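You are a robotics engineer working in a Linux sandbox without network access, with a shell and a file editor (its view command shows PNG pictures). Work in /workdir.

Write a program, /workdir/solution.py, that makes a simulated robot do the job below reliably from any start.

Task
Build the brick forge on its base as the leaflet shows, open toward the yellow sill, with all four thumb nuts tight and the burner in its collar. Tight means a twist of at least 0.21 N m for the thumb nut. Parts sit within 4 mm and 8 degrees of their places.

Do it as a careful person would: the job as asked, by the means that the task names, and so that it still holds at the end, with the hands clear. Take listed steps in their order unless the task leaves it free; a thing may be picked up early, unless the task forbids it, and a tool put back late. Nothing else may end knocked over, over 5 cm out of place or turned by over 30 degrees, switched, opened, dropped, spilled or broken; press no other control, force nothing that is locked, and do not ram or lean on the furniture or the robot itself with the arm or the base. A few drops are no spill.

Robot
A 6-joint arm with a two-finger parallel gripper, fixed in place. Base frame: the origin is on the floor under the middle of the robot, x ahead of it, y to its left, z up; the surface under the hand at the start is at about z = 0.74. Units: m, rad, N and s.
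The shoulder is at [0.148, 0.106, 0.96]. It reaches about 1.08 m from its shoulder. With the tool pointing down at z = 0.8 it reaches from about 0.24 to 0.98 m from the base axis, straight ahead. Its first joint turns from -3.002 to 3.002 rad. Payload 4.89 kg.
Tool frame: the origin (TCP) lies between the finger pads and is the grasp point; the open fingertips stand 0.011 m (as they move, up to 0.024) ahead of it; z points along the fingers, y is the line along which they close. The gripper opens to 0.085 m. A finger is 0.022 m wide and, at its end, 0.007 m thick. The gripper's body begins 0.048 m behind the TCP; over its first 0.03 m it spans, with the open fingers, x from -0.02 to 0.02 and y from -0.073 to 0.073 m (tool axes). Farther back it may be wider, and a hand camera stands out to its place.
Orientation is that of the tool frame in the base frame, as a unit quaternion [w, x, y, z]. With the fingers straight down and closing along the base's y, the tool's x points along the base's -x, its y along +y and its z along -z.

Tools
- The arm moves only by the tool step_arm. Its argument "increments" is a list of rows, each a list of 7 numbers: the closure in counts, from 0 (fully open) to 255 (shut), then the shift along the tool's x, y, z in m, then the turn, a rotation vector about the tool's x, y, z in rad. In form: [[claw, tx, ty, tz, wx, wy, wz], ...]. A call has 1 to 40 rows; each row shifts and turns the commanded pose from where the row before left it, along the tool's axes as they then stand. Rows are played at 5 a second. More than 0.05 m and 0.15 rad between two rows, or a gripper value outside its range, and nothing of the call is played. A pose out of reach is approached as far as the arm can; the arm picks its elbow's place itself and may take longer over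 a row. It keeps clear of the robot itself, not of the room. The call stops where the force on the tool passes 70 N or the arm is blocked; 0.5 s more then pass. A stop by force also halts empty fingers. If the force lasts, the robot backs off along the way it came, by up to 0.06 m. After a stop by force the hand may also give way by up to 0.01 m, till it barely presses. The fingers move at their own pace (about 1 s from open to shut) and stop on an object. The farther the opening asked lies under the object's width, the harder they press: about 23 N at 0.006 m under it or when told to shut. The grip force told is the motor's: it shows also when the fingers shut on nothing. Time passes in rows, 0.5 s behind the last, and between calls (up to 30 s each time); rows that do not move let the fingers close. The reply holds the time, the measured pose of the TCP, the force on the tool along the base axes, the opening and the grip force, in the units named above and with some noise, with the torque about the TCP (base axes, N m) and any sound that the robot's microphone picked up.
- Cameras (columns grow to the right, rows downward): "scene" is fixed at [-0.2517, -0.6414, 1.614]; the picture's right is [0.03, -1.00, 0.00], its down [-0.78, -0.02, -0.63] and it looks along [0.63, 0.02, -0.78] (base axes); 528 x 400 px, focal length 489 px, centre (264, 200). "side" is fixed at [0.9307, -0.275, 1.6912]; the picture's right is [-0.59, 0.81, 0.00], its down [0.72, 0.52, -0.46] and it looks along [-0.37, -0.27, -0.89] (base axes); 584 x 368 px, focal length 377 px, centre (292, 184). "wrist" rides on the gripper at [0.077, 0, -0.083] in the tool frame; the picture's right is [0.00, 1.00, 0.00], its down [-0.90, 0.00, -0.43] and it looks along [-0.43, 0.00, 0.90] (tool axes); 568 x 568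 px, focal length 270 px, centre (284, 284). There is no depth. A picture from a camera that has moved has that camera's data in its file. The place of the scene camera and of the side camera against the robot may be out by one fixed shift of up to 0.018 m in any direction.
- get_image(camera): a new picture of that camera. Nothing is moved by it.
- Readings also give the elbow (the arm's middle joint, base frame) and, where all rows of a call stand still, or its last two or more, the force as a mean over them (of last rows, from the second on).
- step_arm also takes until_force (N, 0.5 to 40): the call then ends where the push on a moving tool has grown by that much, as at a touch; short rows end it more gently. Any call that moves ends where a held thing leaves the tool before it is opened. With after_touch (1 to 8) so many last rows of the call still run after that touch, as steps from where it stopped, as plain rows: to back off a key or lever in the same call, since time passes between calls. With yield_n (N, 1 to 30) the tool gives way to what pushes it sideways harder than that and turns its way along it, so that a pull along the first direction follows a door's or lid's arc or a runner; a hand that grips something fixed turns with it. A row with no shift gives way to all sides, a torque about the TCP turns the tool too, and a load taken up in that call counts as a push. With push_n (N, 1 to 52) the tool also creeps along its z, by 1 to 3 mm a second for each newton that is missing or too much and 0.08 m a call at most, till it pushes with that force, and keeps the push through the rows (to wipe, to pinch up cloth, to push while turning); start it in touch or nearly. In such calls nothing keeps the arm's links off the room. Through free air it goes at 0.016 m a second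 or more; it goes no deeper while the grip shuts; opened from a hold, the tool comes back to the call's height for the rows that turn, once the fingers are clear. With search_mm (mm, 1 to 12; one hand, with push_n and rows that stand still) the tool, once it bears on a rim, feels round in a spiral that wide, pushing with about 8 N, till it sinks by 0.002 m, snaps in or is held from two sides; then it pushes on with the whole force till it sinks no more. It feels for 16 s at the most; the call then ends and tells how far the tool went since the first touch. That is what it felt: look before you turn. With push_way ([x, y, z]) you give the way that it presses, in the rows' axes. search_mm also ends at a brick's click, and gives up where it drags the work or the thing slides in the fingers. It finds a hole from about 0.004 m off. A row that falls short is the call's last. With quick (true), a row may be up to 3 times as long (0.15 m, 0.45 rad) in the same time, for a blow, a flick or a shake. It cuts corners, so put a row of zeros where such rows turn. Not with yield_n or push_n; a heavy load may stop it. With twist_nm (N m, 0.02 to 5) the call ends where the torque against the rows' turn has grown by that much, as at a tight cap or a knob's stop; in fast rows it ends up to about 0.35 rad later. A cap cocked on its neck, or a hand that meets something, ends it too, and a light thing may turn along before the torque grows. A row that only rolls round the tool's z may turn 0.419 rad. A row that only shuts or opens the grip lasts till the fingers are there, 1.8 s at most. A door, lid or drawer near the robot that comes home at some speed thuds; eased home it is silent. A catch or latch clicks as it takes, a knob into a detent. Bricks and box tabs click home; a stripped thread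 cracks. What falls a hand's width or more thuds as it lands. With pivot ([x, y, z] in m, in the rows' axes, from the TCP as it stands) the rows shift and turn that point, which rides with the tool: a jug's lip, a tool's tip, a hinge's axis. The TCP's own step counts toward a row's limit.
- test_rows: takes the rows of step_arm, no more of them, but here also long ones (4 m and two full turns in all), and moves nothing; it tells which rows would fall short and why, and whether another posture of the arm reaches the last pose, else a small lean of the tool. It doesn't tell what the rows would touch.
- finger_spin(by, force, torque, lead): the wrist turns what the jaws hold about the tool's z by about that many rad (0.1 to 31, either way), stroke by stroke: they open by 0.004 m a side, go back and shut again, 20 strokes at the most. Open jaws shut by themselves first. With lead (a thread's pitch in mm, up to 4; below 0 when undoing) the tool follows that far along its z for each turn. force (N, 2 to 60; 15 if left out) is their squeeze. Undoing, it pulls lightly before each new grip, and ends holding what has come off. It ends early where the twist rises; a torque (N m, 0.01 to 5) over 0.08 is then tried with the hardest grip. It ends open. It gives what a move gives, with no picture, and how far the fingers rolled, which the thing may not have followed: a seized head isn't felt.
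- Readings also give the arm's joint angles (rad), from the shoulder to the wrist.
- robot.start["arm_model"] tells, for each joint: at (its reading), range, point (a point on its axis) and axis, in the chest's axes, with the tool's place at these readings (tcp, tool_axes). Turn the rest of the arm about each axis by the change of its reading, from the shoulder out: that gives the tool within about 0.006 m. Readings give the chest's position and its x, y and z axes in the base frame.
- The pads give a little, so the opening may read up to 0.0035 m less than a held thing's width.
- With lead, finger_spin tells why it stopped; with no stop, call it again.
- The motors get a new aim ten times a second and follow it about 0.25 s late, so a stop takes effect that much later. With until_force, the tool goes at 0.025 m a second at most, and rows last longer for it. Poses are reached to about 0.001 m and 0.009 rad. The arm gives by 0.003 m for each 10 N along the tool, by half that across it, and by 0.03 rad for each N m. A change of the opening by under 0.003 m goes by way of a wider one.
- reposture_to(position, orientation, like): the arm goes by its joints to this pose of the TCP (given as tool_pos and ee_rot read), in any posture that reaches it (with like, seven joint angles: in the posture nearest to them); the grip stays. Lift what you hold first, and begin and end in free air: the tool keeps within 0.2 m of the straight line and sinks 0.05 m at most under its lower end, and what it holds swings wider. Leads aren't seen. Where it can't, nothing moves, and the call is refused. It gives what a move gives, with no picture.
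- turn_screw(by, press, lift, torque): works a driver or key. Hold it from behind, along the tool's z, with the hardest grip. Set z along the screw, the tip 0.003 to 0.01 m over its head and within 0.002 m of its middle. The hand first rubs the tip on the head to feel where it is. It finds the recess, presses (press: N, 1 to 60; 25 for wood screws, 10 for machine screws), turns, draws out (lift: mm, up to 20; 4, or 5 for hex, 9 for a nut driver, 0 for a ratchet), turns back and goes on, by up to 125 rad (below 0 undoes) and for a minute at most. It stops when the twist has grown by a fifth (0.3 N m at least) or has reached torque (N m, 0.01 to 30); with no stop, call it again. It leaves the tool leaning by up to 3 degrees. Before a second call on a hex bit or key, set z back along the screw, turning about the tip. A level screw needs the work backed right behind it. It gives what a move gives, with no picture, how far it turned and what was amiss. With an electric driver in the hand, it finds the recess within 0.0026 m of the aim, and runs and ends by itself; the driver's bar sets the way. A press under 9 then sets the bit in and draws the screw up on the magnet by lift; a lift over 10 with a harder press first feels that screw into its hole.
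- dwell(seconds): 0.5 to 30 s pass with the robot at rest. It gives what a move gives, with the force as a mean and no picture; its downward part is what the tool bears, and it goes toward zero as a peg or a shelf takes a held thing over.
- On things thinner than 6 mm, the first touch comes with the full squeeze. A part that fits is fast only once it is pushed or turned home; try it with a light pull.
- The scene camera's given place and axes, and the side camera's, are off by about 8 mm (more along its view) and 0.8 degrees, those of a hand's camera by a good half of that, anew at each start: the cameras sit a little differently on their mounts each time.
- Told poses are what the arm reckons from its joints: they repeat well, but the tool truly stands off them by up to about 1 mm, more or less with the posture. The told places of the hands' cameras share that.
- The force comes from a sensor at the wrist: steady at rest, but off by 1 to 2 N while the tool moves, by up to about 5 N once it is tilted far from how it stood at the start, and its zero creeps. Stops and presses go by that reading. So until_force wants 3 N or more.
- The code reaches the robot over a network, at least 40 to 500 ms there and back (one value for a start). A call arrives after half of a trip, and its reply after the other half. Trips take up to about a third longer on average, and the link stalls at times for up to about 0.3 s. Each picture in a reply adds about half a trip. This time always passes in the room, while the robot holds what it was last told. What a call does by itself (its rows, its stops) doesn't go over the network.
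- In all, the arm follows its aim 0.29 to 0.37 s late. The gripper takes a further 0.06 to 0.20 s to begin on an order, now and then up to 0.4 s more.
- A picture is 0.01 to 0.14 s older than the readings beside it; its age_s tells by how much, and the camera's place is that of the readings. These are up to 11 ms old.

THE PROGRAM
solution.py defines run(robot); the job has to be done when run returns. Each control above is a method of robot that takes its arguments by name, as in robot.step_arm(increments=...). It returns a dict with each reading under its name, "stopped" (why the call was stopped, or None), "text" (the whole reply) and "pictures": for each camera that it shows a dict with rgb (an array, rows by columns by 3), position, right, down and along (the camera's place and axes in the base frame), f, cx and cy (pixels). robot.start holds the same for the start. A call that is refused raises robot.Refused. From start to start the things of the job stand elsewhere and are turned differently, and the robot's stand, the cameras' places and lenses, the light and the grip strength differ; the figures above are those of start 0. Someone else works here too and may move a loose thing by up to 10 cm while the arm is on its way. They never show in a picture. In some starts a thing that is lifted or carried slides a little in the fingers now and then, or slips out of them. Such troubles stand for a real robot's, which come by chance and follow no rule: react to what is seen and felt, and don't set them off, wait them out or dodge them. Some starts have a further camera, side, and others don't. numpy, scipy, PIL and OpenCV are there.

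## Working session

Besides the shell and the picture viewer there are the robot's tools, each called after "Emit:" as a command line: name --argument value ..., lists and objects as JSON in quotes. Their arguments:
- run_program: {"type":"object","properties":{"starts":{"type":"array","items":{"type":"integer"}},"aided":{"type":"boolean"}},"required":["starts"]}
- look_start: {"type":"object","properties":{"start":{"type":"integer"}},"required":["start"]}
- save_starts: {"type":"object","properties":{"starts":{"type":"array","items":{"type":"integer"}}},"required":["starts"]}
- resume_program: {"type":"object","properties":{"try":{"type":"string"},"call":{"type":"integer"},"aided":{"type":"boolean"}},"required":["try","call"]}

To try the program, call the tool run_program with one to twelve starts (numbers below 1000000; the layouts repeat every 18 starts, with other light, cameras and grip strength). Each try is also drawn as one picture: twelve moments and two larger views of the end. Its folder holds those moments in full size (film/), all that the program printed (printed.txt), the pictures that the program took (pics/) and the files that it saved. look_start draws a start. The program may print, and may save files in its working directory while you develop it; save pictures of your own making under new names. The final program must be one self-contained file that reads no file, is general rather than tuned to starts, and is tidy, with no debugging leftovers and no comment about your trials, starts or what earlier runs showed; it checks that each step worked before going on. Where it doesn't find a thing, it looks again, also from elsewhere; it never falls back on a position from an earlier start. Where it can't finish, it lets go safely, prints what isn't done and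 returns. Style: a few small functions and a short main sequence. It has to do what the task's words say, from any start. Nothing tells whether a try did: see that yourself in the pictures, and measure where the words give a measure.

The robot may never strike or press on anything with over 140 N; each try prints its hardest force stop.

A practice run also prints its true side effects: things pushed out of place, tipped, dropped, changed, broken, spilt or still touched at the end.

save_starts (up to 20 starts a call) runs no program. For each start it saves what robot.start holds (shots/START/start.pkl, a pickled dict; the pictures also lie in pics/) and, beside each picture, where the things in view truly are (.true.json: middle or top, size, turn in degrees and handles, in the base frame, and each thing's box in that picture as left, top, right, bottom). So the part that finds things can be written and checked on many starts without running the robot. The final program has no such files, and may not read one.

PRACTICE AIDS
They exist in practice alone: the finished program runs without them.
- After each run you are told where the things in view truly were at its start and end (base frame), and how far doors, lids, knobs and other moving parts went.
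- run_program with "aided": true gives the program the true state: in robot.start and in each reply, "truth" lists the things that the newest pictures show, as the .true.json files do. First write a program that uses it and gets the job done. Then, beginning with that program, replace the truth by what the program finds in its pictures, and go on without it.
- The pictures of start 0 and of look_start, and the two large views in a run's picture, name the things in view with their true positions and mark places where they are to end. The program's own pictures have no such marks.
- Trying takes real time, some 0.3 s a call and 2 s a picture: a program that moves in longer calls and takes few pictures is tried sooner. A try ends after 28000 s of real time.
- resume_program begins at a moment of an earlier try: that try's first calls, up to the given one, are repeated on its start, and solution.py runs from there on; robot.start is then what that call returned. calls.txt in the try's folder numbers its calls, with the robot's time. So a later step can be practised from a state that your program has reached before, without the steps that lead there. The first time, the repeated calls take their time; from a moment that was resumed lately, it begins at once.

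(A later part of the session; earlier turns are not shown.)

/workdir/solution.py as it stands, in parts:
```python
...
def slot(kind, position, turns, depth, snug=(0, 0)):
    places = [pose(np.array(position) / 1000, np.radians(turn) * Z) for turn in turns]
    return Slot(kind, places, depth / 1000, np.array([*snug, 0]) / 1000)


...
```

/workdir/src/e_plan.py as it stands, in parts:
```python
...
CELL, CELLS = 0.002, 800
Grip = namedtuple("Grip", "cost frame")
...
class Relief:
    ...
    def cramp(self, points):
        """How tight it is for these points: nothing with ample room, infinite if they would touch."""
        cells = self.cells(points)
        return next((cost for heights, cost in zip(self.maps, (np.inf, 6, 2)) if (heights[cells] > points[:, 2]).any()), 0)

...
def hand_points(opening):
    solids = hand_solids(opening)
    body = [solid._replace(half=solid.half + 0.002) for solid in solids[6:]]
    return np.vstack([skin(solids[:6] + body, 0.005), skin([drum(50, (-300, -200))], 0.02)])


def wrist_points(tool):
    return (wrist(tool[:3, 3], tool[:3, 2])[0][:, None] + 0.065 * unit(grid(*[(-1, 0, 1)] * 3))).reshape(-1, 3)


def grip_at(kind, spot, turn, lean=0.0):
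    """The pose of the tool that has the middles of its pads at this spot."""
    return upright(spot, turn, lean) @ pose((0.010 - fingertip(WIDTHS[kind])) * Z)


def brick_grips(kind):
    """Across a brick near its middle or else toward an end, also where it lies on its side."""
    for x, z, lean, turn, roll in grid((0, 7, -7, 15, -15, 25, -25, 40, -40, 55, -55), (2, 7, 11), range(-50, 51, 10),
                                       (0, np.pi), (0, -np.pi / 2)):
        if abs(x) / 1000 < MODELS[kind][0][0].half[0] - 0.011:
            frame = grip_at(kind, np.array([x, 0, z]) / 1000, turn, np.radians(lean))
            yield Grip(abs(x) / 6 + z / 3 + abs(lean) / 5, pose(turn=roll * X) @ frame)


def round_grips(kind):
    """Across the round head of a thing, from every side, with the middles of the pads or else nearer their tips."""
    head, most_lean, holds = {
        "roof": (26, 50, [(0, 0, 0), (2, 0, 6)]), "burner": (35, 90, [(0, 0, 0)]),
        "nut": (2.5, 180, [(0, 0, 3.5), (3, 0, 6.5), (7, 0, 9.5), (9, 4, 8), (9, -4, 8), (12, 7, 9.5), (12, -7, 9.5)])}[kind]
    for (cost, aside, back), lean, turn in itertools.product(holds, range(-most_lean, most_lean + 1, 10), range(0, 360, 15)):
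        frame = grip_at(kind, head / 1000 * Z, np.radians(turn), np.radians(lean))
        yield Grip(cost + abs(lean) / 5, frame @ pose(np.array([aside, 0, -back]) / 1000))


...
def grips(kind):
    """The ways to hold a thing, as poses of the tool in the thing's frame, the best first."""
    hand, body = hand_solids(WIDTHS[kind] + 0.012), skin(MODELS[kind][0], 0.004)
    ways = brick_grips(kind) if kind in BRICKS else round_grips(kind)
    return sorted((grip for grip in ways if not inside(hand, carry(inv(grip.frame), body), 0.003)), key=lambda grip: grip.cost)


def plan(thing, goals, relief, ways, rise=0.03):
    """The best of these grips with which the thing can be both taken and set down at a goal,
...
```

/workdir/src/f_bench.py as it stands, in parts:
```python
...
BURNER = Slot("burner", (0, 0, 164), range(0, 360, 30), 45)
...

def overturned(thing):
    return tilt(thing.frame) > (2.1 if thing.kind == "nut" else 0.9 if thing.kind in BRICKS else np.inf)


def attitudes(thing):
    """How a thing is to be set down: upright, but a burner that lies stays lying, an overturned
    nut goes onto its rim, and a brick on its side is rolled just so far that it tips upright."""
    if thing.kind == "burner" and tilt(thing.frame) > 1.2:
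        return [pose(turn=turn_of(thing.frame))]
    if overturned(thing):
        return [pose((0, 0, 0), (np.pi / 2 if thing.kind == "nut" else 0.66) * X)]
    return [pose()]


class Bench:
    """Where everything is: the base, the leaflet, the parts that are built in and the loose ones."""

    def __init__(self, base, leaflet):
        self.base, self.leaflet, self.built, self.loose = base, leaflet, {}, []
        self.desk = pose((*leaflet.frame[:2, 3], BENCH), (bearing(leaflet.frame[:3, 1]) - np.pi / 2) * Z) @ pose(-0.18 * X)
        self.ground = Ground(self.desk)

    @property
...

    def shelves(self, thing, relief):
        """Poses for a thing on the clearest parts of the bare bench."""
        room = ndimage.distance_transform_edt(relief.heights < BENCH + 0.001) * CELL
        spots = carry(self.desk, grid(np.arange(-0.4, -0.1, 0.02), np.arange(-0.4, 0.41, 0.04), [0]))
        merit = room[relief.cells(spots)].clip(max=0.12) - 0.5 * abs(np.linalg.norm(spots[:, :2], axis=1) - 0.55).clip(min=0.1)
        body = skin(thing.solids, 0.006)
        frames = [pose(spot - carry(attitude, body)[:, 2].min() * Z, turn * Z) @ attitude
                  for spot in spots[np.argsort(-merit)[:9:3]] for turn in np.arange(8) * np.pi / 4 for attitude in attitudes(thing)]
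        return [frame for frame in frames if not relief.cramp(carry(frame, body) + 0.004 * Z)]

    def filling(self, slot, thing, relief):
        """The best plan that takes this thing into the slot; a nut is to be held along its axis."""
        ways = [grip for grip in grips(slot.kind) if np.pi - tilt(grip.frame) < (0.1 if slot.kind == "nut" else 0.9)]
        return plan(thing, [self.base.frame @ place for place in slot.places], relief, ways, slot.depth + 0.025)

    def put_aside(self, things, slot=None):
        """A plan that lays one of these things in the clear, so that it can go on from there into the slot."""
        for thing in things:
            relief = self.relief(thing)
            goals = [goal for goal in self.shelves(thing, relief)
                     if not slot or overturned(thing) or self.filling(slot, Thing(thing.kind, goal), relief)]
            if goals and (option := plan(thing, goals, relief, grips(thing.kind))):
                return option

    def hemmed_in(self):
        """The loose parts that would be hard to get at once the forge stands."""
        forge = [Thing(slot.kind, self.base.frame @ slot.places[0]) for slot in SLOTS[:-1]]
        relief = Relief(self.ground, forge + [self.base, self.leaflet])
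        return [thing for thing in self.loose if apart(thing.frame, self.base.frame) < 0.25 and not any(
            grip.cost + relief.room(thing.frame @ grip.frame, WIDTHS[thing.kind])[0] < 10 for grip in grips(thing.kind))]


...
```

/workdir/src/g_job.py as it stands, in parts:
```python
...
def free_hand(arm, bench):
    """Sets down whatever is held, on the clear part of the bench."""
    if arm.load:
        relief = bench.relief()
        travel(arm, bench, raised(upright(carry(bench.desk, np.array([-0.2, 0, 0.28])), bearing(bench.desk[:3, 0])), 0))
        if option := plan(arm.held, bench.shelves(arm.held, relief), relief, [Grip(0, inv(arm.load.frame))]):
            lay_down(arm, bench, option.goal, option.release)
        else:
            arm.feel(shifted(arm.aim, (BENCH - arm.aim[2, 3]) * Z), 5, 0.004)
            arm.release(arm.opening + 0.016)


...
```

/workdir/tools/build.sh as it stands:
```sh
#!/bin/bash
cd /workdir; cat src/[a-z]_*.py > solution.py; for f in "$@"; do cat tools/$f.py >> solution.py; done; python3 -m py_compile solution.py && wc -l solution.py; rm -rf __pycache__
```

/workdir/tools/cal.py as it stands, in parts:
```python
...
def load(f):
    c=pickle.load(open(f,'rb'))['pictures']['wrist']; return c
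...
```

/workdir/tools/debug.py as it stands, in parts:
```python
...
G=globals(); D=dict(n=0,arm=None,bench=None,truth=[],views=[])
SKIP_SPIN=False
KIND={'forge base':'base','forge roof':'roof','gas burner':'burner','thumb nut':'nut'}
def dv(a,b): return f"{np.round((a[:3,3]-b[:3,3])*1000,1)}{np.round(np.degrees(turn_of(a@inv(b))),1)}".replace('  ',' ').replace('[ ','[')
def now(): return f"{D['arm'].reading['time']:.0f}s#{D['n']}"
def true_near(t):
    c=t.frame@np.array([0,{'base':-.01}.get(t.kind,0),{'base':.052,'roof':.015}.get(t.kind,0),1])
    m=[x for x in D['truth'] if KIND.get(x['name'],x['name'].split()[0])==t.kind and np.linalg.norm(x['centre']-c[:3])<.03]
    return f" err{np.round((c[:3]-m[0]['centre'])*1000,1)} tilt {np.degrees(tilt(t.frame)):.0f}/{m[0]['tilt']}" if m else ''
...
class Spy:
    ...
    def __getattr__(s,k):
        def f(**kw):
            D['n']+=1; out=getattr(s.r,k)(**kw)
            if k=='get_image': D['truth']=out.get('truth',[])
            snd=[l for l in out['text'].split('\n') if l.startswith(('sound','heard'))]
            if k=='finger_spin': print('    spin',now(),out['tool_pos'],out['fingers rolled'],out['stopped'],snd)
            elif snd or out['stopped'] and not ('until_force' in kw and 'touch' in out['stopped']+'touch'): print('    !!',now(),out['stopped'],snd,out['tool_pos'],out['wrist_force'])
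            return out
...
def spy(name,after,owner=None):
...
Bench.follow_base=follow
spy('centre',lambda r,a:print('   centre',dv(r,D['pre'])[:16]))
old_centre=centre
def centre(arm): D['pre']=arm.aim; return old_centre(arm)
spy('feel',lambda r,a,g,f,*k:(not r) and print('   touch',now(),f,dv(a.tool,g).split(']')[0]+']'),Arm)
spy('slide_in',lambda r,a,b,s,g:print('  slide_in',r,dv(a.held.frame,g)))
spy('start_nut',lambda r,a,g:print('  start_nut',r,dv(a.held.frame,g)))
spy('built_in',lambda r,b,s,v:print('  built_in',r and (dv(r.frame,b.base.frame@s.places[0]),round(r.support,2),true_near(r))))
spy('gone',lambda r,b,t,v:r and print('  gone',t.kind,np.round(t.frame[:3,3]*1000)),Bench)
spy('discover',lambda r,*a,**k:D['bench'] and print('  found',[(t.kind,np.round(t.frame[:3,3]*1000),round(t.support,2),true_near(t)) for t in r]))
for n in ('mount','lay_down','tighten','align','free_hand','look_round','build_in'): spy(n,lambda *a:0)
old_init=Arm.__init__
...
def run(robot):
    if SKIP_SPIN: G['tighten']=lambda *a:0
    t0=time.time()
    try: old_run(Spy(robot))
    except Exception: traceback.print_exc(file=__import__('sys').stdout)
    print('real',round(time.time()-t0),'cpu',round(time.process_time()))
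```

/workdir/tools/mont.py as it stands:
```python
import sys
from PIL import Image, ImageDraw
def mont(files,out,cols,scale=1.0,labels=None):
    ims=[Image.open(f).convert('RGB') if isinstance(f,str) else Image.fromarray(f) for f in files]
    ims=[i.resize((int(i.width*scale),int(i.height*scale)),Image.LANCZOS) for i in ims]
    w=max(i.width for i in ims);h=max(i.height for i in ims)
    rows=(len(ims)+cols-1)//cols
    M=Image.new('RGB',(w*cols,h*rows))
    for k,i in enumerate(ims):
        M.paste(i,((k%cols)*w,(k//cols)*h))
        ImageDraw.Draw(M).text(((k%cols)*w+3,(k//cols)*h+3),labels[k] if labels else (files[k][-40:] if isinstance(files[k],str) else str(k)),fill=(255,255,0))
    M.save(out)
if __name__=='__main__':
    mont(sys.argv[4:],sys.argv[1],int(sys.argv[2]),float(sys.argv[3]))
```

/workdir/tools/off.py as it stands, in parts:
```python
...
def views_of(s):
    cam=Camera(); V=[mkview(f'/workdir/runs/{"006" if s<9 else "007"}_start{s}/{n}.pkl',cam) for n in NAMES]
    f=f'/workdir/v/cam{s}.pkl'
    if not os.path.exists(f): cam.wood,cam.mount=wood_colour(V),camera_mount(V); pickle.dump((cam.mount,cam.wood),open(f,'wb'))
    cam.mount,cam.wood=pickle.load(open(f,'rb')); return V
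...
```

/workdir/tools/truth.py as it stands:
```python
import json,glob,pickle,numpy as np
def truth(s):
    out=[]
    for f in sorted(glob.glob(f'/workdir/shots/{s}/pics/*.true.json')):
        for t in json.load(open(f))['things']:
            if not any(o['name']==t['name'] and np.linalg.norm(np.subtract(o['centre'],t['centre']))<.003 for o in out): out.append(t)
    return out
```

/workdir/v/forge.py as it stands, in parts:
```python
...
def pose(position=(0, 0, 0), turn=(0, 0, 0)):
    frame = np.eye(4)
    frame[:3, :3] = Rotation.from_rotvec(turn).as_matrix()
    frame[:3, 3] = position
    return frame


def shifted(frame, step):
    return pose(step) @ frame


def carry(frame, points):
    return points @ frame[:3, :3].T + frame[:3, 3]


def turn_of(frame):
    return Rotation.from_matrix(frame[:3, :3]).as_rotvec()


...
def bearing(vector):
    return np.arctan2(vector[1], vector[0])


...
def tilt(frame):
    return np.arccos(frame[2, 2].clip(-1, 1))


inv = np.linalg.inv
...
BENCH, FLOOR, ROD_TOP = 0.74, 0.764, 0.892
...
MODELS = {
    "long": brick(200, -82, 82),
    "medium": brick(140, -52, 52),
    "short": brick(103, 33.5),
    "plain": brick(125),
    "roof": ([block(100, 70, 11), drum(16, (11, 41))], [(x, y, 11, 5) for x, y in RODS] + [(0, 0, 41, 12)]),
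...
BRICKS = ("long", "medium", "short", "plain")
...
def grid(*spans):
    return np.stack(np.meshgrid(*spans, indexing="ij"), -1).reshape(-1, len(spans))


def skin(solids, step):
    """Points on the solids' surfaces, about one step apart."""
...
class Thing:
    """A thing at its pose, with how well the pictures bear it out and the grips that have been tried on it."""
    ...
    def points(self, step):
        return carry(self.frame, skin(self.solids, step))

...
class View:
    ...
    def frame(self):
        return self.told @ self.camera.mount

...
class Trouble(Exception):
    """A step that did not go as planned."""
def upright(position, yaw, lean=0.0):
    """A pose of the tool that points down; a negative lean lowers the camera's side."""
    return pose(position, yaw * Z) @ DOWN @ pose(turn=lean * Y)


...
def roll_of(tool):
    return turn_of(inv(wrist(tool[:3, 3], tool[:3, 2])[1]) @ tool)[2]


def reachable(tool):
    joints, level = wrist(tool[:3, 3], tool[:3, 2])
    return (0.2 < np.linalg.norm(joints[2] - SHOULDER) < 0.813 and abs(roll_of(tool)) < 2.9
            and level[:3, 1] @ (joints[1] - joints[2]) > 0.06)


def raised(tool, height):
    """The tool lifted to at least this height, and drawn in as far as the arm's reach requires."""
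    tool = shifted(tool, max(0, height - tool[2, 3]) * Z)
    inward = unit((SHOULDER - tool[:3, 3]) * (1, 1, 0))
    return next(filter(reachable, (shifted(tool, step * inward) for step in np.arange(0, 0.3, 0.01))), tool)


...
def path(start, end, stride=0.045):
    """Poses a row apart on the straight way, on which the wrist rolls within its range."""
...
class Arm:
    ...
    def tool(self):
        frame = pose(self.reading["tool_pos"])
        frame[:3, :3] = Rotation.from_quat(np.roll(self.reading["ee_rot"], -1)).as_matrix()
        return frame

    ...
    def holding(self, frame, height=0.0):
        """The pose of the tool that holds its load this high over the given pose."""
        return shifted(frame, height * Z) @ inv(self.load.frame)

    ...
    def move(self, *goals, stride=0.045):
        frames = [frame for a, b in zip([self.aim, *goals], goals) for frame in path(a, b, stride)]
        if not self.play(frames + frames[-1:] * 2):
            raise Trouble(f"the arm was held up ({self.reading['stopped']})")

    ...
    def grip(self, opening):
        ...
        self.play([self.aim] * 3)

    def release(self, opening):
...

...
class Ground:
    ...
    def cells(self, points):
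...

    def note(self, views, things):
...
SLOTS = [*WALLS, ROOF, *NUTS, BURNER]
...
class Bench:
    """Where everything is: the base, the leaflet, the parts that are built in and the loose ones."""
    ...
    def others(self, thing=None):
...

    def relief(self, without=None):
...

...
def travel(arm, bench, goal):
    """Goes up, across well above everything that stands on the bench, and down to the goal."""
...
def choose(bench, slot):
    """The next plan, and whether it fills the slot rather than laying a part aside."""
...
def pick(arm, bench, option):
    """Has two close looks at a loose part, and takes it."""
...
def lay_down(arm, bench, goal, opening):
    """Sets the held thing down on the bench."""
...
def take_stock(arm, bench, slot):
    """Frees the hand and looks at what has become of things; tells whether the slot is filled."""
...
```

```bash
cd /workdir/tools && cat > t19.py <<'E'
from off import *
ln=lambda T:np.degrees(np.pi-tilt(T))
def txt(o): return f'{o.thing.kind[:3]}{o.cost:.0f}/{ln(o.thing.frame@o.grip):.0f},{ln(o.goal@o.grip):.0f}(o{o.opening*1000:.0f},{o.release*1000:.0f})'
rng=np.random.default_rng(0)
for s in map(int,sys.argv[1:]):
    old=pickle.load(open(f'/workdir/v/bench{s}.pkl','rb'))
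    for n,att,h in ((0,np.pi/2,.018),(4,np.pi/2,.018),(5,np.pi/2,.018),(8,np.pi/2,.018),(11,np.pi,.008),(12,np.pi/2,.015),(14,np.pi/2,.016)):
        bench=Bench(old.base,old.leaflet); bench.loose=list(old.loose); bench.ground.note(views_of(s)[:7],bench.others()); t0=time.time(); out=[]
        for sl in SLOTS[:n+1]:
            t=next(t for t in bench.loose if t.kind==sl.kind); bench.loose.remove(t)
            if sl is not SLOTS[n]: bench.built[sl]=Thing(sl.kind,sl.places[0])
        keep=[x for x in bench.loose if x.kind==sl.kind]; bench.loose=[x for x in bench.loose if x.kind!=sl.kind]; R=bench.relief()
        while True:
            F=pose((*(t.frame[:2,3]+rng.normal(0,.05,2)),BENCH+h),rng.uniform(0,6.3)*Z)@pose(turn=att*X); P=Thing(sl.kind,F).points(.005)
            F[2,3]+=R.heights[R.cells(P)].max()-BENCH
            if F[2,3]<BENCH+h+.0095: break
        bench.loose.append(Thing(sl.kind,F))
        for k in range(5):
            try: o,direct=choose(bench,sl)
            except Trouble as e: out.append(f'XXX {e}'); break
            bench.loose.remove(o.thing); out.append(f'{"" if direct else "STAGE "}'+txt(o))
            if direct: break
            g=o.goal
            if o.thing.kind in BRICKS: g=pose((*g[:2,3],BENCH+.016),bearing(g[:3,0])*Z)
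            bench.loose.append(Thing(o.thing.kind,g))
        print(s,sl.kind,np.round(F[:2,3],2),round(time.time()-t0),' '.join(out),flush=True)
E
export OMP_NUM_THREADS=1 OPENBLAS_NUM_THREADS=1; python3 t14.py $(seq 0 17) > ../v/a.txt 2>&1 & timeout 500 python3 t19.py 0 1 3 8 > ../v/b.txt 2>&1; wait; cut -c1-220 ../v/a.txt ../v/b.txt
```

```text
0 12 lon7/10,10 sho5 sho5 med1 med12/29,20 pla1 lon1 sho1 sho3/10,10 roo5/20,20 nut0 nut0 nut0 nut0 bur0
1 14 STAGE sho1 STAGE nut22/13,40 lon8/10,10 sho5 sho5 med2 med1 pla1 lon1 sho1 sho7/20,20 roo5/20,20 nut0 nut0 nut0 nut1/18,0 bur10/31,30
2 9 lon15/10,10 sho5 sho5 med1 med1 pla1 lon1 sho1 sho1 roo2/10,10 nut0 nut0 nut0 STAGE nut7/34,20 nut0 bur5/21,20
3 5 lon8/10,10 sho5 sho5 med1 med1 pla1 lon1 sho1 sho1 roo0 nut0 nut0 nut0 nut10 bur0
4 4 lon8/10,10 sho4 sho4 med1 med1 pla1 lon1 sho1 sho1 roo0 nut0 nut0 nut0 nut0 bur0
5 4 lon8/6,10 sho4 sho4 med1 med1 pla1 lon1 sho1 sho1 roo0 nut0 nut0 nut0 nut0 bur0
6 11 lon8/10,10 sho5 sho5 med1 med1 pla1 lon1 sho1 sho9/10,10 roo2/10,10 nut0 nut0 nut0 STAGE nut2/10,10 nut0 bur0
7 4 lon8/10,10 sho5 sho5 med1 med3 pla1 lon6/10,10 sho1 sho1 roo2/10,10 nut0 nut0 nut0 nut0 bur0
8 6 STAGE pla1 lon7/10,10 sho5 sho5 med1 med1 pla1 lon1 sho1 sho1 roo0 nut0 nut0 nut0 nut0 bur0
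9 5 lon8/10,10 sho5 sho5 med1 med3 pla1 lon1 sho1 sho1 roo0 nut0 nut0 nut0 nut0 bur2/11,10
10 4 lon8/10,10 sho5 sho5 med1 med1 pla1 lon3/10,10 sho1 sho1 roo0 nut0 nut0 nut0 nut0 bur0
11 8 lon8/10,10 sho5 sho17/30,30 med1 med1 pla1 lon1 sho1 sho2 roo0 nut0 nut0 nut0 nut0 bur0
12 10 lon8/10,10 sho4 sho4 med1 med1 pla1 lon1 sho1 sho3/9,10 roo5/20,20 nut0 nut0 nut0 STAGE nut9/32,20 nut0 bur2/11,10
13 5 lon10/10,10 sho5 sho5 med1 med1 pla1 lon1 sho1 sho1 roo2/10,10 nut0 nut0 nut0 nut7/44,0 bur0
14 6 lon7/10,10 sho4 sho5 med1 med2 pla1 lon1 sho1 sho1 roo0 nut0 nut0 nut0 nut0 STAGE bur18 bur20/51,40
15 4 lon8/10,10 sho5 sho5 med1 med1 pla1 lon1 sho1 sho1 roo0 nut0 nut0 nut0 nut0 bur0
16 4 lon15/10,10 sho5 sho5 med1 med1 pla1 lon3 sho1 sho1 roo0 nut0 nut0 nut0 nut0 bur0
17 5 lon8/10,10 sho4 sho5 med1 med1 pla1 lon7 sho1 sho1 roo0 nut0 nut0 nut0 nut1 bur22/52,40
0 long [ 0.77 -0.49] 14 STAGE sho1/8,0(o52,52) STAGE med9/0,0(o46,52) STAGE med9/24,10(o52,52) XXX no grip on it was found
0 medium [ 0.95 -0.38] 8 STAGE nut0/3,0(o46,46) XXX no grip on it was found
0 plain [ 0.07 -0.8 ] 26 STAGE sho3/10,10(o52,52) XXX no grip on it was found
0 short [ 0.08 -0.97] 0 XXX no grip on it was found
0 nut [ 0.53 -0.29] 17 STAGE nut50/50,40(o46,46) STAGE nut23/50,40(o46,46) nut0/0,0(o46,46)
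0 nut [ 0.51 -0.49] 5 STAGE nut27/50,40(o46,46) nut0/0,0(o46,46)
0 burner [ 0.26 -0.63] 0 bur20/50,40(o48,48)
1 long [ 0.76 -0.49] 21 STAGE sho1/1,0(o52,52) STAGE nut22/13,40(o46,46) STAGE med2/1,0(o52,52) XXX no grip on it was found
1 medium [ 0.63 -0.62] 12 STAGE sho4/1,0(o52,52) STAGE nut22/13,40(o46,46) XXX no grip on it was found
1 plain [ 0.32 -0.76] 12 STAGE sho4/1,0(o52,52) STAGE nut22/13,40(o46,46) XXX no grip on it was found
1 short [ 0.02 -0.88] 14 STAGE nut26/8,50(o46,46) XXX no grip on it was found
1 nut [ 0.78 -0.15] 11 STAGE nut51/50,40(o46,46) STAGE nut23/50,40(o46,46) nut0/0,0(o46,46)
1 nut [ 0.47 -0.21] 5 STAGE nut23/50,40(o46,46) nut0/0,0(o46,46)
1 burner [ 0.04 -1.  ] 0 bur24/40,50(o42,48)
3 long [0.8  0.33] 28 STAGE med1/1,0(o52,52) XXX no grip on it was found
3 medium [0.75 0.11] 44 STAGE nut1/9,0(o46,46) STAGE nut0/4,0(o46,46) XXX no grip on it was found
3 plain [ 0.67 -0.53] 10 XXX no grip on it was found
3 short [ 0.63 -0.36] 28 STAGE roo0/0,0(o48,48) XXX no grip on it was found
3 nut [0.44 0.29] 19 STAGE nut50/50,40(o46,46) STAGE nut23/50,40(o46,46) nut0/0,0(o46,46)
3 nut [0.72 0.09] 8 XXX no grip on it was found
3 burner [ 0.47 -0.18] 0 bur20/50,40(o48,48)
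8 long [0.67 0.36] 23 STAGE pla1/1,0(o52,52) STAGE med1/2,0(o52,52) XXX no grip on it was found
8 medium [0.72 0.28] 37 STAGE pla1/1,0(o52,52) STAGE nut0/4,0(o46,46) STAGE lon1/1,0(o52,52) XXX no grip on it was found
8 plain [ 0.78 -0.09] 11 XXX no grip on it was found
8 short [ 0.56 -0.49] 14 XXX no grip on it was found
8 nut [0.44 0.38] 19 STAGE nut50/50,40(o46,46) STAGE nut23/50,40(o46,46) nut0/0,0(o46,46)
8 nut [0.63 0.27] 6 STAGE nut23/50,40(o46,46) nut0/0,0(o46,46)
8 burner [ 0.49 -0.26] 0 bur21/50,40(o48,48)
```

```bash
cd /workdir && python3 - <<'E'
def sub(f,a,b):
    s=open(f).read(); assert s.count(a)==1,(f,a,s.count(a)); open(f,'w').write(s.replace(a,b))
s=open('src/f_bench.py').read()
a,b=s.index('def overturned('),s.index('class Bench:')
s=s[:a]+'''def attitudes(thing):
    """The ways to set a thing down, the best first: upright or a step toward that, else as it lies.
    A nut that is upside down goes onto its rim; a brick on its side is rolled till it will tip upright."""
    lies = pose(turn=turn_of(thing.frame))
    if tilt(thing.frame) < 0.9:
        return [pose()]
    if thing.kind in BRICKS:
        return [pose(turn=0.68 * X), lies]
    return [pose(turn=np.pi / 2 * X * (tilt(thing.frame) > 2.1)), lies] if thing.kind == "nut" else [lies]


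'''+s[b:]
a,b=s.index('    def shelves('),s.index('    def filling(')
s=s[:a]+'''    def shelves(self, thing, attitude, relief):
        """Poses for a thing just over the clearest parts of the bare bench."""
        room = ndimage.distance_transform_edt(relief.heights < BENCH + 0.001) * CELL
        spots = carry(self.desk, grid(np.arange(-0.4, -0.1, 0.02), np.arange(-0.4, 0.41, 0.04), [0.001]))
        merit = room[relief.cells(spots)].clip(max=0.12) - 0.5 * abs(np.linalg.norm(spots[:, :2], axis=1) - 0.55).clip(min=0.1)
        body = skin(thing.solids, 0.006)
        frames = [pose(spot - carry(attitude, body)[:, 2].min() * Z, turn * Z) @ attitude
                  for spot in spots[np.argsort(-merit)[:9:3]] for turn in np.arange(8) * np.pi / 4]
        return [frame for frame in frames if not relief.cramp(carry(frame, body) + 0.004 * Z)]

'''+s[b:]
a,b=s.index('    def put_aside('),s.index('    def hemmed_in(')
s=s[:a]+'''    def put_aside(self, things, slot=None):
        """A plan that lays one of these things in the clear, so that it can go on from there toward the slot."""
        for thing in things:
            relief = self.relief(thing)
            for attitude in attitudes(thing):
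                goals = self.shelves(thing, attitude, relief)
                if slot and (tilt(attitude) < 0.1 or slot is BURNER):
                    goals = [goal for goal in goals if self.filling(slot, Thing(thing.kind, goal), relief)]
                if goals and (option := plan(thing, goals, relief, grips(thing.kind))):
                    return option

'''+s[b:]
open('src/f_bench.py','w').write(s)
sub('src/g_job.py','''plan(arm.held, bench.shelves(arm.held, relief), relief, [Grip(0, inv(arm.load.frame))]):''','''plan(arm.held, shelves, relief, [Grip(0, inv(arm.load.frame))]):''')
sub('src/g_job.py','''        if option := plan(arm.held, shelves''','''        shelves = bench.shelves(arm.held, pose(), relief)
        if option := plan(arm.held, shelves''')
sub('src/e_plan.py','''np.array([x, 0, z]) / 1000''','''np.array([x, 0, z - 2 * roll]) / 1000''')
E
cd tools; cat > t20.py <<'E'
from off import *
old=pickle.load(open(f'/workdir/v/bench3.pkl','rb')); bench=Bench(old.base,old.leaflet); bench.loose=list(old.loose); bench.ground.note(views_of(3)[:7],bench.others())
t=Thing('short',pose((.5,.3,.758),np.pi/2*X)); R=bench.relief(); G=bench.shelves(t,attitudes(t)[0],R); print(len(G))
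g=[g for g in grips('short') if abs(g.frame[1,2]+1)<1e-3 and abs(g.frame[0,3])<1e-4]; print([(round(x.cost,1),x.frame[:3,3]) for x in g])
for goal in G[:8]:
    for x in g[-2:]:
        T=goal@x.frame; print(np.round(goal[:3,3],3),reachable(T),round(roll_of(T),1),R.cramp(wrist_points(T)),round(wrist_points(T)[:,2].min(),3),round(carry(T,hand_points(.042))[:,2].min(),4),R.room(T,.036))
E
python3 t20.py
```

```text
24
[(np.float64(0.7), array([-0.    ,  0.0168,  0.    ])), (np.float64(0.7), array([0.    , 0.0168, 0.    ])), (np.float64(2.3), array([-0.    ,  0.0218,  0.    ])), (np.float64(2.3), array([0.    , 0.0218, 0.    ])), (np.float64(3.7), array([-0.    ,  0.0258,  0.    ])), (np.float64(3.7), array([0.    , 0.0258, 0.    ]))]
[ 0.349 -0.342  0.765] True -1.1 0 0.8 0.7453 (np.float64(8.698618934226358), 0.052)
[ 0.349 -0.342  0.765] True 2.1 0 0.8 0.7453 (np.float64(inf), 0.041999999999999996)
[ 0.349 -0.342  0.765] False -2.1 0 0.801 0.7453 (inf, 0)
[ 0.349 -0.342  0.765] False 1.0 0 0.801 0.7453 (inf, 0)
[ 0.349 -0.342  0.765] True 2.9 0 0.868 0.7453 (np.float64(9.060952783566787), 0.052)
[ 0.349 -0.342  0.765] True -0.2 0 0.868 0.7453 (np.float64(8.532077867434005), 0.052)
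[ 0.349 -0.342  0.765] True 2.1 0 0.868 0.7453 (np.float64(8.911751470359652), 0.052)
[ 0.349 -0.342  0.765] True -1.0 0 0.868 0.7453 (np.float64(8.68127918064114), 0.052)
[ 0.349 -0.342  0.765] True 1.7 0 0.868 0.7453 (np.float64(8.830527552809643), 0.052)
[ 0.349 -0.342  0.765] True -1.4 0 0.868 0.7453 (np.float64(8.762503098191148), 0.052)
[ 0.349 -0.342  0.765] True 1.4 0 0.868 0.7453 (np.float64(8.762973830528558), 0.052)
[ 0.349 -0.342  0.765] True -1.7 0 0.868 0.7453 (np.float64(8.830056820472233), 0.052)
[ 0.349 -0.342  0.765] True 1.0 0 0.868 0.7453 (np.float64(inf), 0.041999999999999996)
[ 0.349 -0.342  0.765] True -2.2 0 0.868 0.7453 (np.float64(8.91632217039237), 0.052)
[ 0.349 -0.342  0.765] True 0.1 0 0.868 0.7453 (np.float64(inf), 0.041999999999999996)
[ 0.349 -0.342  0.765] False -3.0 0 0.868 0.7453 (inf, 0)
```

```bash
cd /workdir && python3 - <<'E'
def sub(f,a,b):
    s=open(f).read(); assert s.count(a)==1,(f,a,s.count(a)); open(f,'w').write(s.replace(a,b))
s=open('src/e_plan.py').read()
a,b=s.index('def brick_grips('),s.index('def round_grips(')
s=s[:a]+'''def brick_grips(kind):
    """Across a brick near its middle or else toward an end, also where it lies on its side."""
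    alongs = [x for x in (0, 7, -7, 15, -15, 25, -25, 40, -40, 55, -55) if abs(x) + 11 < 1000 * MODELS[kind][0][0].half[0]]
    heights = [(0, 2), (0, 7), (0, 11), (-np.pi / 2, 10), (-np.pi / 2, 14)]
    for x, (roll, z), lean, turn in itertools.product(alongs, heights, range(-50, 51, 10), (0, np.pi)):
        frame = grip_at(kind, (x / 1000, 0, z / 1000), turn, np.radians(lean))
        yield Grip(abs(x) / 6 + z / 3 + abs(lean) / 5, pose(turn=roll * X) @ frame)


'''+s[b:]
open('src/e_plan.py','w').write(s)
E
cd tools; export OMP_NUM_THREADS=1 OPENBLAS_NUM_THREADS=1; timeout 550 python3 t19.py 0 1 > ../v/a.txt 2>&1 & timeout 550 python3 t19.py 3 8 > ../v/b.txt 2>&1; wait; cut -c1-220 ../v/a.txt ../v/b.txt
```

```text
0 long [ 0.77 -0.49] 5 STAGE lon20/0,51(o46,52) lon7/10,10(o52,52)
0 medium [ 0.95 -0.38] 3 STAGE med22/10,52(o52,46) med1/0,0(o52,52)
0 plain [ 0.07 -0.8 ] 5 STAGE pla13/0,51(o52,52) pla1/0,0(o52,52)
0 short [ 0.08 -0.97] 0 XXX no grip on it was found
0 nut [ 0.53 -0.29] 16 STAGE nut50/50,40(o46,46) STAGE nut22/60,30(o46,46) nut0/0,0(o46,46)
0 nut [ 0.51 -0.49] 5 STAGE nut27/50,40(o46,46) nut0/0,0(o46,46)
0 burner [ 0.26 -0.63] 0 bur20/50,40(o48,48)
1 long [ 0.76 -0.49] 12 STAGE sho1/1,0(o52,52) STAGE nut22/3,50(o46,46) STAGE lon13/0,51(o52,52) lon8/10,10(o52,52)
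1 medium [ 0.63 -0.62] 10 STAGE sho4/1,0(o52,52) STAGE nut22/13,40(o46,46) STAGE med13/0,51(o52,52) med1/0,0(o52,52)
1 plain [ 0.32 -0.76] 10 STAGE sho4/1,0(o52,52) STAGE nut22/13,40(o46,46) STAGE pla22/30,30(o52,52) pla1/0,0(o52,52)
1 short [ 0.02 -0.88] 9 STAGE nut26/8,50(o46,46) STAGE sho13/0,51(o52,52) sho1/0,0(o52,52)
1 nut [ 0.78 -0.15] 11 STAGE nut51/50,40(o46,46) STAGE nut22/60,30(o46,46) nut0/0,0(o46,46)
1 nut [ 0.47 -0.21] 5 STAGE nut22/60,30(o46,46) nut0/0,0(o46,46)
1 burner [ 0.04 -1.  ] 0 bur24/40,50(o42,48)
3 long [0.73 0.26] 6 STAGE lon14/0,51(o52,52) lon8/10,10(o52,52)
3 medium [0.75 0.06] 3 STAGE med14/0,51(o52,52) med1/0,0(o52,52)
3 plain [ 0.64 -0.6 ] 2 STAGE pla13/0,51(o52,52) pla1/0,0(o52,52)
3 short [ 0.58 -0.32] 5 STAGE sho13/0,51(o52,52) sho1/0,0(o52,52)
3 nut [0.57 0.27] 19 STAGE nut50/50,40(o46,46) STAGE nut35/30,60(o46,46) nut0/0,0(o46,46)
3 nut [0.58 0.11] 12 STAGE nut19/15,15(o46,46) STAGE nut22/60,30(o46,46) nut0/0,0(o46,46)
3 burner [ 0.39 -0.21] 0 bur20/50,40(o48,48)
8 long [0.7  0.33] 4 STAGE pla1/1,0(o52,52) STAGE lon14/0,51(o52,52) lon7/10,10(o52,52)
8 medium [0.64 0.25] 5 STAGE pla1/1,0(o52,52) STAGE med13/0,51(o52,52) med1/0,0(o52,52)
8 plain [ 0.76 -0.01] 2 STAGE pla24/0,51(o42,52) pla1/0,0(o52,52)
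8 short [ 0.66 -0.49] 3 STAGE sho13/0,51(o52,52) sho1/0,0(o52,52)
8 nut [0.48 0.37] 16 STAGE nut51/50,40(o46,46) STAGE nut22/60,30(o46,46) nut0/0,0(o46,46)
8 nut [0.64 0.23] 5 STAGE nut23/50,40(o46,46) nut0/0,0(o46,46)
8 burner [ 0.4  -0.24] 0 bur20/50,40(o48,48)
```

```bash
cd /workdir && python3 - <<'E'
import sys; sys.path.insert(0,'tools')
from truth import truth
s=open('tools/debug.py').read()
s=s.replace('''spy('centre',lambda r,a:print('   centre',dv(r,D['pre'])[:16]))
old_centre=centre
def centre(arm): D['pre']=arm.aim; return old_centre(arm)
''','''spy('wriggle',lambda r,a:print('   wriggle',now(),a.tool[2,3]),Arm)
''')
s=s.replace("for n in ('mount','lay_down','tighten','align','free_hand','look_round','build_in')","for n in ('mount','lay_down','tighten','spin_down','align','free_hand','look_round','build_in')")
s=s.replace("print('    spin',now(),out['tool_pos']","print('    spin',kw['torque'],now(),out['tool_pos']")
s=s.replace("""[(t.kind,np.round(t.frame[:3,3]*1000),round(t.support,2),true_near(t)) for t in r]""","""*[f'{t.kind}{np.round(t.frame[:3,3]*1000)} {t.support:.2f} {true_near(t)}' for t in r]""")
s=s.replace("r and (dv(r.frame,b.base.frame@s.places[0]),round(r.support,2),true_near(r))","r and f'{dv(r.frame,b.base.frame@s.places[0])} {r.support:.2f} {true_near(r)}'")
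s=s.replace("    if SKIP_SPIN: G['tighten']=lambda *a:0\n","    setup(robot)\n    if SKIP_SPIN: G['tighten']=lambda *a:0\n").replace("SKIP_SPIN=False\n","SKIP_SPIN=False\ndef setup(robot): pass\n")
s=s.replace("print('real',round(time.time()-t0),'cpu',round(time.process_time()))","print('real',round(time.time()-t0),'cpu',round(time.process_time()),'began',time.strftime('%H:%M',time.gmtime(t0)))")
open('tools/debug.py','w').write(s)
L={s:[t['centre'][:2] for t in truth(s) if t['name'] in('forge base','forge roof','gas burner')] for s in range(18)}
open('tools/layouts.py','w').write(f'''
LAYOUTS={L}
def layout(robot):
    P=np.array([t['centre'][:2] for t in robot.start['truth']])
    return min(LAYOUTS,key=lambda s:sum(np.linalg.norm(P-p,axis=1).min() for p in LAYOUTS[s]))
''')
E
cat > tools/upset.py <<'E'
def setup(robot):
    n=layout(robot); print('layout',n); G['SKIP_SPIN']=n not in (0,1)
    if n==4:
        old_survey=survey
        def new(arm):
            b=old_survey(arm); keep=attitudes
            for att in (np.pi/2,np.pi):
                G['attitudes']=lambda t:[pose(turn=att*X)]
                t=max((t for t in b.loose if t.kind=='nut'),key=lambda t:tilt(t.frame)); o=b.put_aside([t]); print('UPSET nut',att)
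                pick(arm,b,o); lay_down(arm,b,o.goal,o.release); take_stock(arm,b,SLOTS[0])
            G['attitudes']=keep
            for kind in ('long','plain'):
                t=next(t for t in b.loose if t.kind==kind); o=b.put_aside([t]); print('UPSET',kind); pick(arm,b,o)
                R=b.relief(); T=min((T for T in (arm.holding(g,.05) for g in b.shelves(t,pose(turn=1.3*X),R)) if reachable(T) and not R.cramp(wrist_points(T)) and not R.cramp(carry(T,hand_points(.06)))),key=lambda T:abs(roll_of(T)))
                travel(arm,b,T); arm.release(.06); take_stock(arm,b,SLOTS[0])
            return b
        G['survey']=new
    if n in (5,10):
        old_mount=mount; todo={5:{1:1,6:.7,11:1,14:.5},10:{0:.8,4:1,9:.5,10:.6,12:.8}}[n]
        def drop(arm,bench,slot,option):
            share=todo.pop(SLOTS.index(slot),None)
            if share is None: return old_mount(arm,bench,slot,option)
            P=path(raised(arm.aim,.97),raised(arm.holding(option.goal),.97),.01); arm.move(P[0],shifted(P[int(share*(len(P)-1))],np.array([.012,.012,0])))
            print('UPSET drop',slot.kind); arm.load=None; arm.grip(.06); raise Trouble('dropped')
        G['mount']=drop
E
tools/build.sh debug layouts upset
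```

```text
1336 solution.py
```

Emit:
run_program --starts '[36,37,22,23,28,38,24,26,29,30,32,35]' --aided true

```text
start 36: the program ran to its end; ended at 1956 s after 644 calls; force stops 0; side effects: none; picture: runs/022_start36/film.png
truly, at the start (base frame, m): forge base middle [0.523, -0.642, 0.816], turned 136.0 degrees; long brick middle [0.769, -0.466, 0.765], turned -45.0 degrees; short brick middle [0.119, -0.941, 0.756], turned 127.0 degrees; short brick middle [0.348, -0.695, 0.764], turned 86.0 degrees; medium brick middle [0.886, -0.423, 0.762], turned -46.0 degrees; medium brick middle [0.742, -0.535, 0.765], turned -44.0 degrees; plain brick middle [0.133, -0.769, 0.761], turned 3.0 degrees; long brick middle [0.725, -0.316, 0.765], turned -50.0 degrees; short brick middle [0.296, -0.558, 0.756], turned 48.0 degrees; short brick middle [0.578, -0.444, 0.765], turned 129.0 degrees; forge roof middle [0.363, -0.915, 0.785], turned -135.0 degrees; gas burner middle [0.211, -0.635, 0.801], turned 51.0 degrees; thumb nut middle [0.445, -0.457, 0.748], turned -46.0 degrees; thumb nut middle [0.733, -0.188, 0.748], turned -23.0 degrees; thumb nut middle [0.586, -0.294, 0.748], turned 7.0 degrees; thumb nut middle [0.514, -0.339, 0.748], turned -165.0 degrees
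truly, at the end (base frame, m): forge base middle [0.523, -0.642, 0.816], turned 136.0 degrees; long brick middle [0.48, -0.687, 0.78], turned -44.0 degrees; short brick middle [0.471, -0.578, 0.844], turned -134.0 degrees; short brick middle [0.471, -0.579, 0.78], turned -135.0 degrees; medium brick middle [0.458, -0.593, 0.812], turned -135.0 degrees; medium brick middle [0.576, -0.707, 0.812], turned -134.0 degrees; plain brick middle [0.481, -0.686, 0.812], turned 135.0 degrees; long brick middle [0.48, -0.687, 0.844], turned -44.0 degrees; short brick middle [0.587, -0.694, 0.78], turned -134.0 degrees; short brick middle [0.588, -0.694, 0.844], turned -134.0 degrees; forge roof middle [0.516, -0.65, 0.886], turned -45.0 degrees; gas burner middle [0.516, -0.65, 0.927], turned 77.0 degrees; thumb nut middle [0.611, -0.67, 0.89], turned -118.0 degrees; thumb nut middle [0.538, -0.744, 0.89], turned -112.0 degrees; thumb nut middle [0.421, -0.629, 0.89], turned -68.0 degrees; thumb nut middle [0.494, -0.555, 0.89], turned 174.0 degrees
4 the twist at the wrist rose to the torque asked for []
  built_in [-0.3 -0.5 -0.2][0.2 0. -0. ] 0.84  err[ 0.8 -0.2  0.4] tilt 0/0
  built_in [-0.3 0.3 1.7][-0.2 0.1 0. ] 0.37  err[-0.2  0.4  2.3] tilt 0/0
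    spin 0.3 1698s#571 [0.4932, -0.5538, 0.91] 0.0 the twist at the wrist rose to the torque asked for []
  built_in None
   base True [-0.7 0.1 -0. ][-0. -0. -0.1] 0.84  err[-0.2 -0.   0.6] tilt 0/0
  built_in None
   base True [0.3 0.1 0. ][0. -0. -0.] 0.82  err[0.2 0.1 0.6] tilt 0/0
  found nut[ 655. -731.  752.] 0.62 
  found
  found
  found
  found
  found
  found
  TROUBLE in choose 1735s#586 no grip on it was found
nut: no grip on it was found
   base True [-0.1 -0.1 0. ][0. -0. 0.] 0.86  err[ 0.1 -0.   0.6] tilt 0/0
  built_in [0.2 -0.3 0.9][-0.3 -0.7 0. ] 0.68  err[-0.1  0.   1.5] tilt 1/0
  built_in [-0.8 0.5 3.2][0.1 0.3 0. ] 0.49  err[-1.   0.8  3.8] tilt 0/0
    spin 0.3 1766s#599 [0.4941, -0.5549, 0.9126] 3.438 the twist at the wrist rose to the torque asked for []
  built_in [0.3 -1.3 -1.7][-0.1 0. -0. ] 0.35  err[ 0.  -1.  -1.1] tilt 0/0
  built_in [0.2 0.3 1.6][0.4 -0.3 0. ] 0.40  err[0.3 0.2 2.2] tilt 1/0
    spin 0.3 1832s#608 [0.4215, -0.6297, 0.9095] 3.56 the twist at the wrist rose to the torque asked for []
  built_in [-0. -0.8 -0.8][-0.1 0.2 -0. ] 0.38  err[ 0.1 -1.  -0.2] tilt 0/0
  built_in [-0.1 -0.3 0.5][0.9 0.8 0. ] 0.70  err[0.1 0.5 1.1] tilt 1/0
    spin 0.3 1872s#617 [0.6113, -0.6694, 0.9095] 3.979 the twist at the wrist rose to the torque asked for []
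  built_in [0.9 -0.4 -0.9][0.1 -0.6 0. ] 0.79  err[ 1.   0.4 -0.3] tilt 1/0
14 burner 1915s#620 direct [ 211. -635.  803.] cost 0.0 lean 0,0 open 48,48
  picked 1932s#629 0.0316 21.7
   load 1935s#631 [0.2 0.7 -0.6][-1.2 0.1 -0. ] 0.71 z 999.8  err[ 0.3 -0.6  0.8] tilt 1/1
   base True [1. -1. -0.][-0.  0. -0.2] 0.90  err[ 1.1 -1.1  0.6] tilt 0/0
   load 1937s#633 [-0.1 -0.4 0.2][-0.1 -0. -0. ] 0.71 z 982.2  err[ 0.3 -0.3  0.2] tilt 0/1
   base True [-4.4 -3.1 -0. ][-0.  0. -0.2] 0.78  err[-3.3 -4.2  0.6] tilt 0/0
   load 1943s#637 [-0.1 0.1 0.2][0.1 -0.5 -0. ] 0.73 z 962.3  err[ 0.2 -0.9  0.3] tilt 1/0
   touch 1950s#639 5 [-0.5 -0.5 3. ]
   load 1950s#640 [-0.4 0.2 0.1][-0.3 -0.6 0. ] 0.59 z 927.5  err[ 0.8 -0.6  0.5] tilt 0/0
  slide_in True [-0.3 -0.6 -1.1][-0.2 -0.4 -0. ]
   base True [-0.3 1.8 0. ][-0. 0. 0.] 0.82  err[-3.6 -2.4  0.6] tilt 0/0
  built_in [3.9 0. -1.9][-1.6 -0.7 0. ] 0.58  err[ 0.3 -1.5 -0.3] tilt 2/0
The forge is built.
real 3682 cpu 104 began 21:47

start 37: the program ran to its end; ended at 894 s after 412 calls; force stops 0; side effects: none; picture: runs/022_start37/film.png
truly, at the start (base frame, m): forge base middle [0.447, -0.667, 0.816], turned -135.0 degrees; long brick middle [0.733, -0.501, 0.765], turned -45.0 degrees; short brick middle [0.53, -0.781, 0.756], turned 35.0 degrees; short brick middle [0.04, -0.953, 0.756], turned -129.0 degrees; medium brick middle [0.658, -0.619, 0.765], turned -45.0 degrees; medium brick middle [0.706, -0.571, 0.765], turned -44.0 degrees; plain brick middle [0.257, -0.798, 0.765], turned 21.0 degrees; long brick middle [0.772, -0.412, 0.765], turned -45.0 degrees; short brick middle [0.499, -0.374, 0.756], turned 56.0 degrees; short brick middle [0.585, -0.415, 0.765], turned -128.0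 degrees; forge roof middle [0.328, -0.95, 0.785], turned -135.0 degrees; gas burner middle [0.103, -1.017, 0.801], turned 170.0 degrees; thumb nut middle [0.578, -0.306, 0.748], turned -149.0 degrees; thumb nut middle [0.487, -0.505, 0.753], turned -15.0 degrees; thumb nut middle [0.691, -0.223, 0.748], turned 130.0 degrees; thumb nut middle [0.532, -0.206, 0.748], turned -135.0 degrees
truly, at the end (base frame, m): forge base middle [0.447, -0.667, 0.816], turned -135.0 degrees; long brick middle [0.491, -0.711, 0.78], turned -135.0 degrees; short brick middle [0.494, -0.837, 0.756], turned 30.0 degrees; short brick middle [0.499, -0.601, 0.844], turned -45.0 degrees; medium brick middle [0.396, -0.732, 0.812], turned -45.0 degrees; medium brick middle [0.513, -0.615, 0.812], turned -45.0 degrees; plain brick middle [0.491, -0.71, 0.812], turned 45.0 degrees; long brick middle [0.491, -0.71, 0.844], turned -136.0 degrees; short brick middle [0.384, -0.719, 0.78], turned -45.0 degrees; short brick middle [0.499, -0.603, 0.78], turned -45.0 degrees; forge roof middle [0.328, -0.95, 0.785], turned -135.0 degrees; gas burner middle [0.103, -1.017, 0.801], turned 170.0 degrees; thumb nut middle [0.578, -0.306, 0.748], turned -149.0 degrees; thumb nut middle [0.182, -0.571, 0.748], turned -141.0 degrees; thumb nut middle [0.691, -0.223, 0.748], turned 130.0 degrees; thumb nut middle [0.532, -0.206, 0.748], turned -135.0 degrees
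 on it was found
   base True [0.1 0.2 -0. ][-0. -0. 0.] 0.86  err[-0.2  0.8  0.4] tilt 0/0
  built_in None
  found
  TROUBLE in choose 697s#327 no grip on it was found
short: no grip on it was found
   base True [0.1 -0.1 -0. ][0. -0. -0.] 0.85  err[-0.1  0.7  0.4] tilt 0/0
  built_in None
  found
  TROUBLE in choose 713s#334 no grip on it was found
short: no grip on it was found
   base True [-0.2 0.1 -0. ][-0. 0. 0.] 0.85  err[-0.3  0.8  0.4] tilt 0/0
  built_in None
  found
  TROUBLE in choose 729s#341 no grip on it was found
short: no grip on it was found
   base True [0. -0.3 -0. ][-0. -0. 0.] 0.87  err[-0.3  0.5  0.4] tilt 0/0
  built_in None
  found
  TROUBLE in choose 745s#348 no grip on it was found
short: no grip on it was found
   base True [0.1 0.2 0. ][-0. -0. -0.] 0.85  err[-0.2  0.7  0.4] tilt 0/0
  built_in None
  found
  TROUBLE in choose 761s#355 no grip on it was found
short: no grip on it was found
   base True [-0.1 0. -0. ][-0. 0. 0.] 0.88  err[-0.4  0.7  0.4] tilt 0/0
  built_in None
  found
  TROUBLE in choose 777s#362 no grip on it was found
short: no grip on it was found
   base True [0. -0.2 -0. ][0. 0. -0.] 0.86  err[-0.3  0.6  0.4] tilt 0/0
  built_in None
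  found
  TROUBLE in choose 794s#369 no grip on it was found
short: no grip on it was found
   base True [0.1 0.2 0. ][-0. -0. 0.] 0.85  err[-0.3  0.8  0.4] tilt 0/0
  built_in None
  found
  TROUBLE in choose 810s#376 no grip on it was found
short: no grip on it was found
   base True [-0.1 -0.2 -0. ][-0. 0. -0.] 0.86  err[-0.3  0.6  0.4] tilt 0/0
  built_in None
  found
  TROUBLE in choose 826s#383 no grip on it was found
short: no grip on it was found
   base True [-0.1 0.1 -0. ][-0. 0. 0.] 0.89  err[-0.4  0.7  0.4] tilt 0/0
  built_in None
  found
  TROUBLE in choose 842s#390 no grip on it was found
short: no grip on it was found
   base True [0.1 -0.1 0. ][0. 0. -0.] 0.86  err[-0.2  0.6  0.4] tilt 0/0
  built_in None
  found
  TROUBLE in choose 858s#397 no grip on it was found
short: no grip on it was found
   base True [-0.1 0.1 0. ][-0. -0. 0.] 0.85  err[-0.3  0.7  0.4] tilt 0/0
  built_in None
  found
  TROUBLE in choose 875s#404 no grip on it was found
short: no grip on it was found
   base True [0.2 0. -0. ][0. -0. -0.] 0.86  err[-0.1  0.7  0.4] tilt 0/0
  built_in None
  found
  TROUBLE in build_in 891s#411 the short could not be built in
Stopped: the short could not be built in.  Not built in: short, roof, nut, nut, nut, nut, burner.
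real 1368 cpu 99 began 21:47

start 22: the program ran to its end; ended at 88 s after 32 calls; force stops 0; side effects: thumb nut is still touched; picture: runs/022_start22/film.png
truly, at the start (base frame, m): forge base middle [0.42, -0.555, 0.816], turned -132.0 degrees; long brick middle [0.698, -0.395, 0.765], turned -45.0 degrees; short brick middle [0.161, -0.499, 0.756], turned -114.0 degrees; short brick middle [0.194, -0.719, 0.765], turned -12.0 degrees; medium brick middle [0.623, -0.513, 0.765], turned -45.0 degrees; medium brick middle [0.671, -0.465, 0.765], turned -44.0 degrees; plain brick middle [0.007, -0.794, 0.762], turned -153.0 degrees; long brick middle [0.746, -0.347, 0.765], turned -45.0 degrees; short brick middle [0.505, -0.395, 0.765], turned -44.0 degrees; short brick middle [0.553, -0.347, 0.765], turned -46.0 degrees; forge roof middle [0.293, -0.844, 0.785], turned -135.0 degrees; gas burner middle [0.01, -0.649, 0.801], turned -13.0 degrees; thumb nut middle [0.481, -0.114, 0.748], turned -33.0 degrees; thumb nut middle [0.661, -0.22, 0.757], turned 20.0 degrees; thumb nut middle [0.312, -0.306, 0.748], turned 92.0 degrees; thumb nut middle [0.519, -0.231, 0.748], turned -33.0 degrees
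truly, at the end (base frame, m): forge base middle [0.42, -0.555, 0.816], turned -132.0 degrees; long brick middle [0.698, -0.395, 0.765], turned -45.0 degrees; short brick middle [0.161, -0.499, 0.756], turned -114.0 degrees; short brick middle [0.194, -0.719, 0.765], turned -12.0 degrees; medium brick middle [0.623, -0.513, 0.765], turned -45.0 degrees; medium brick middle [0.671, -0.465, 0.765], turned -44.0 degrees; plain brick middle [0.007, -0.794, 0.762], turned -153.0 degrees; long brick middle [0.746, -0.347, 0.765], turned -45.0 degrees; short brick middle [0.505, -0.395, 0.765], turned -44.0 degrees; short brick middle [0.553, -0.347, 0.765], turned -46.0 degrees; forge roof middle [0.293, -0.844, 0.785], turned -135.0 degrees; gas burner middle [0.01, -0.649, 0.801], turned -13.0 degrees; thumb nut middle [0.481, -0.114, 0.748], turned -33.0 degrees; thumb nut middle [0.661, -0.22, 0.757], turned 20.0 degrees; thumb nut middle [0.312, -0.306, 0.748], turned 92.0 degrees; thumb nut middle [-0.079, -0.551, 0.928], turned 1.0 degrees
layout 4
survey 35s#22 missing [] base 0.83  err[ 0.6 -1.5 -0.2] tilt 0/0 [-1.8 -0.3 -1.9]
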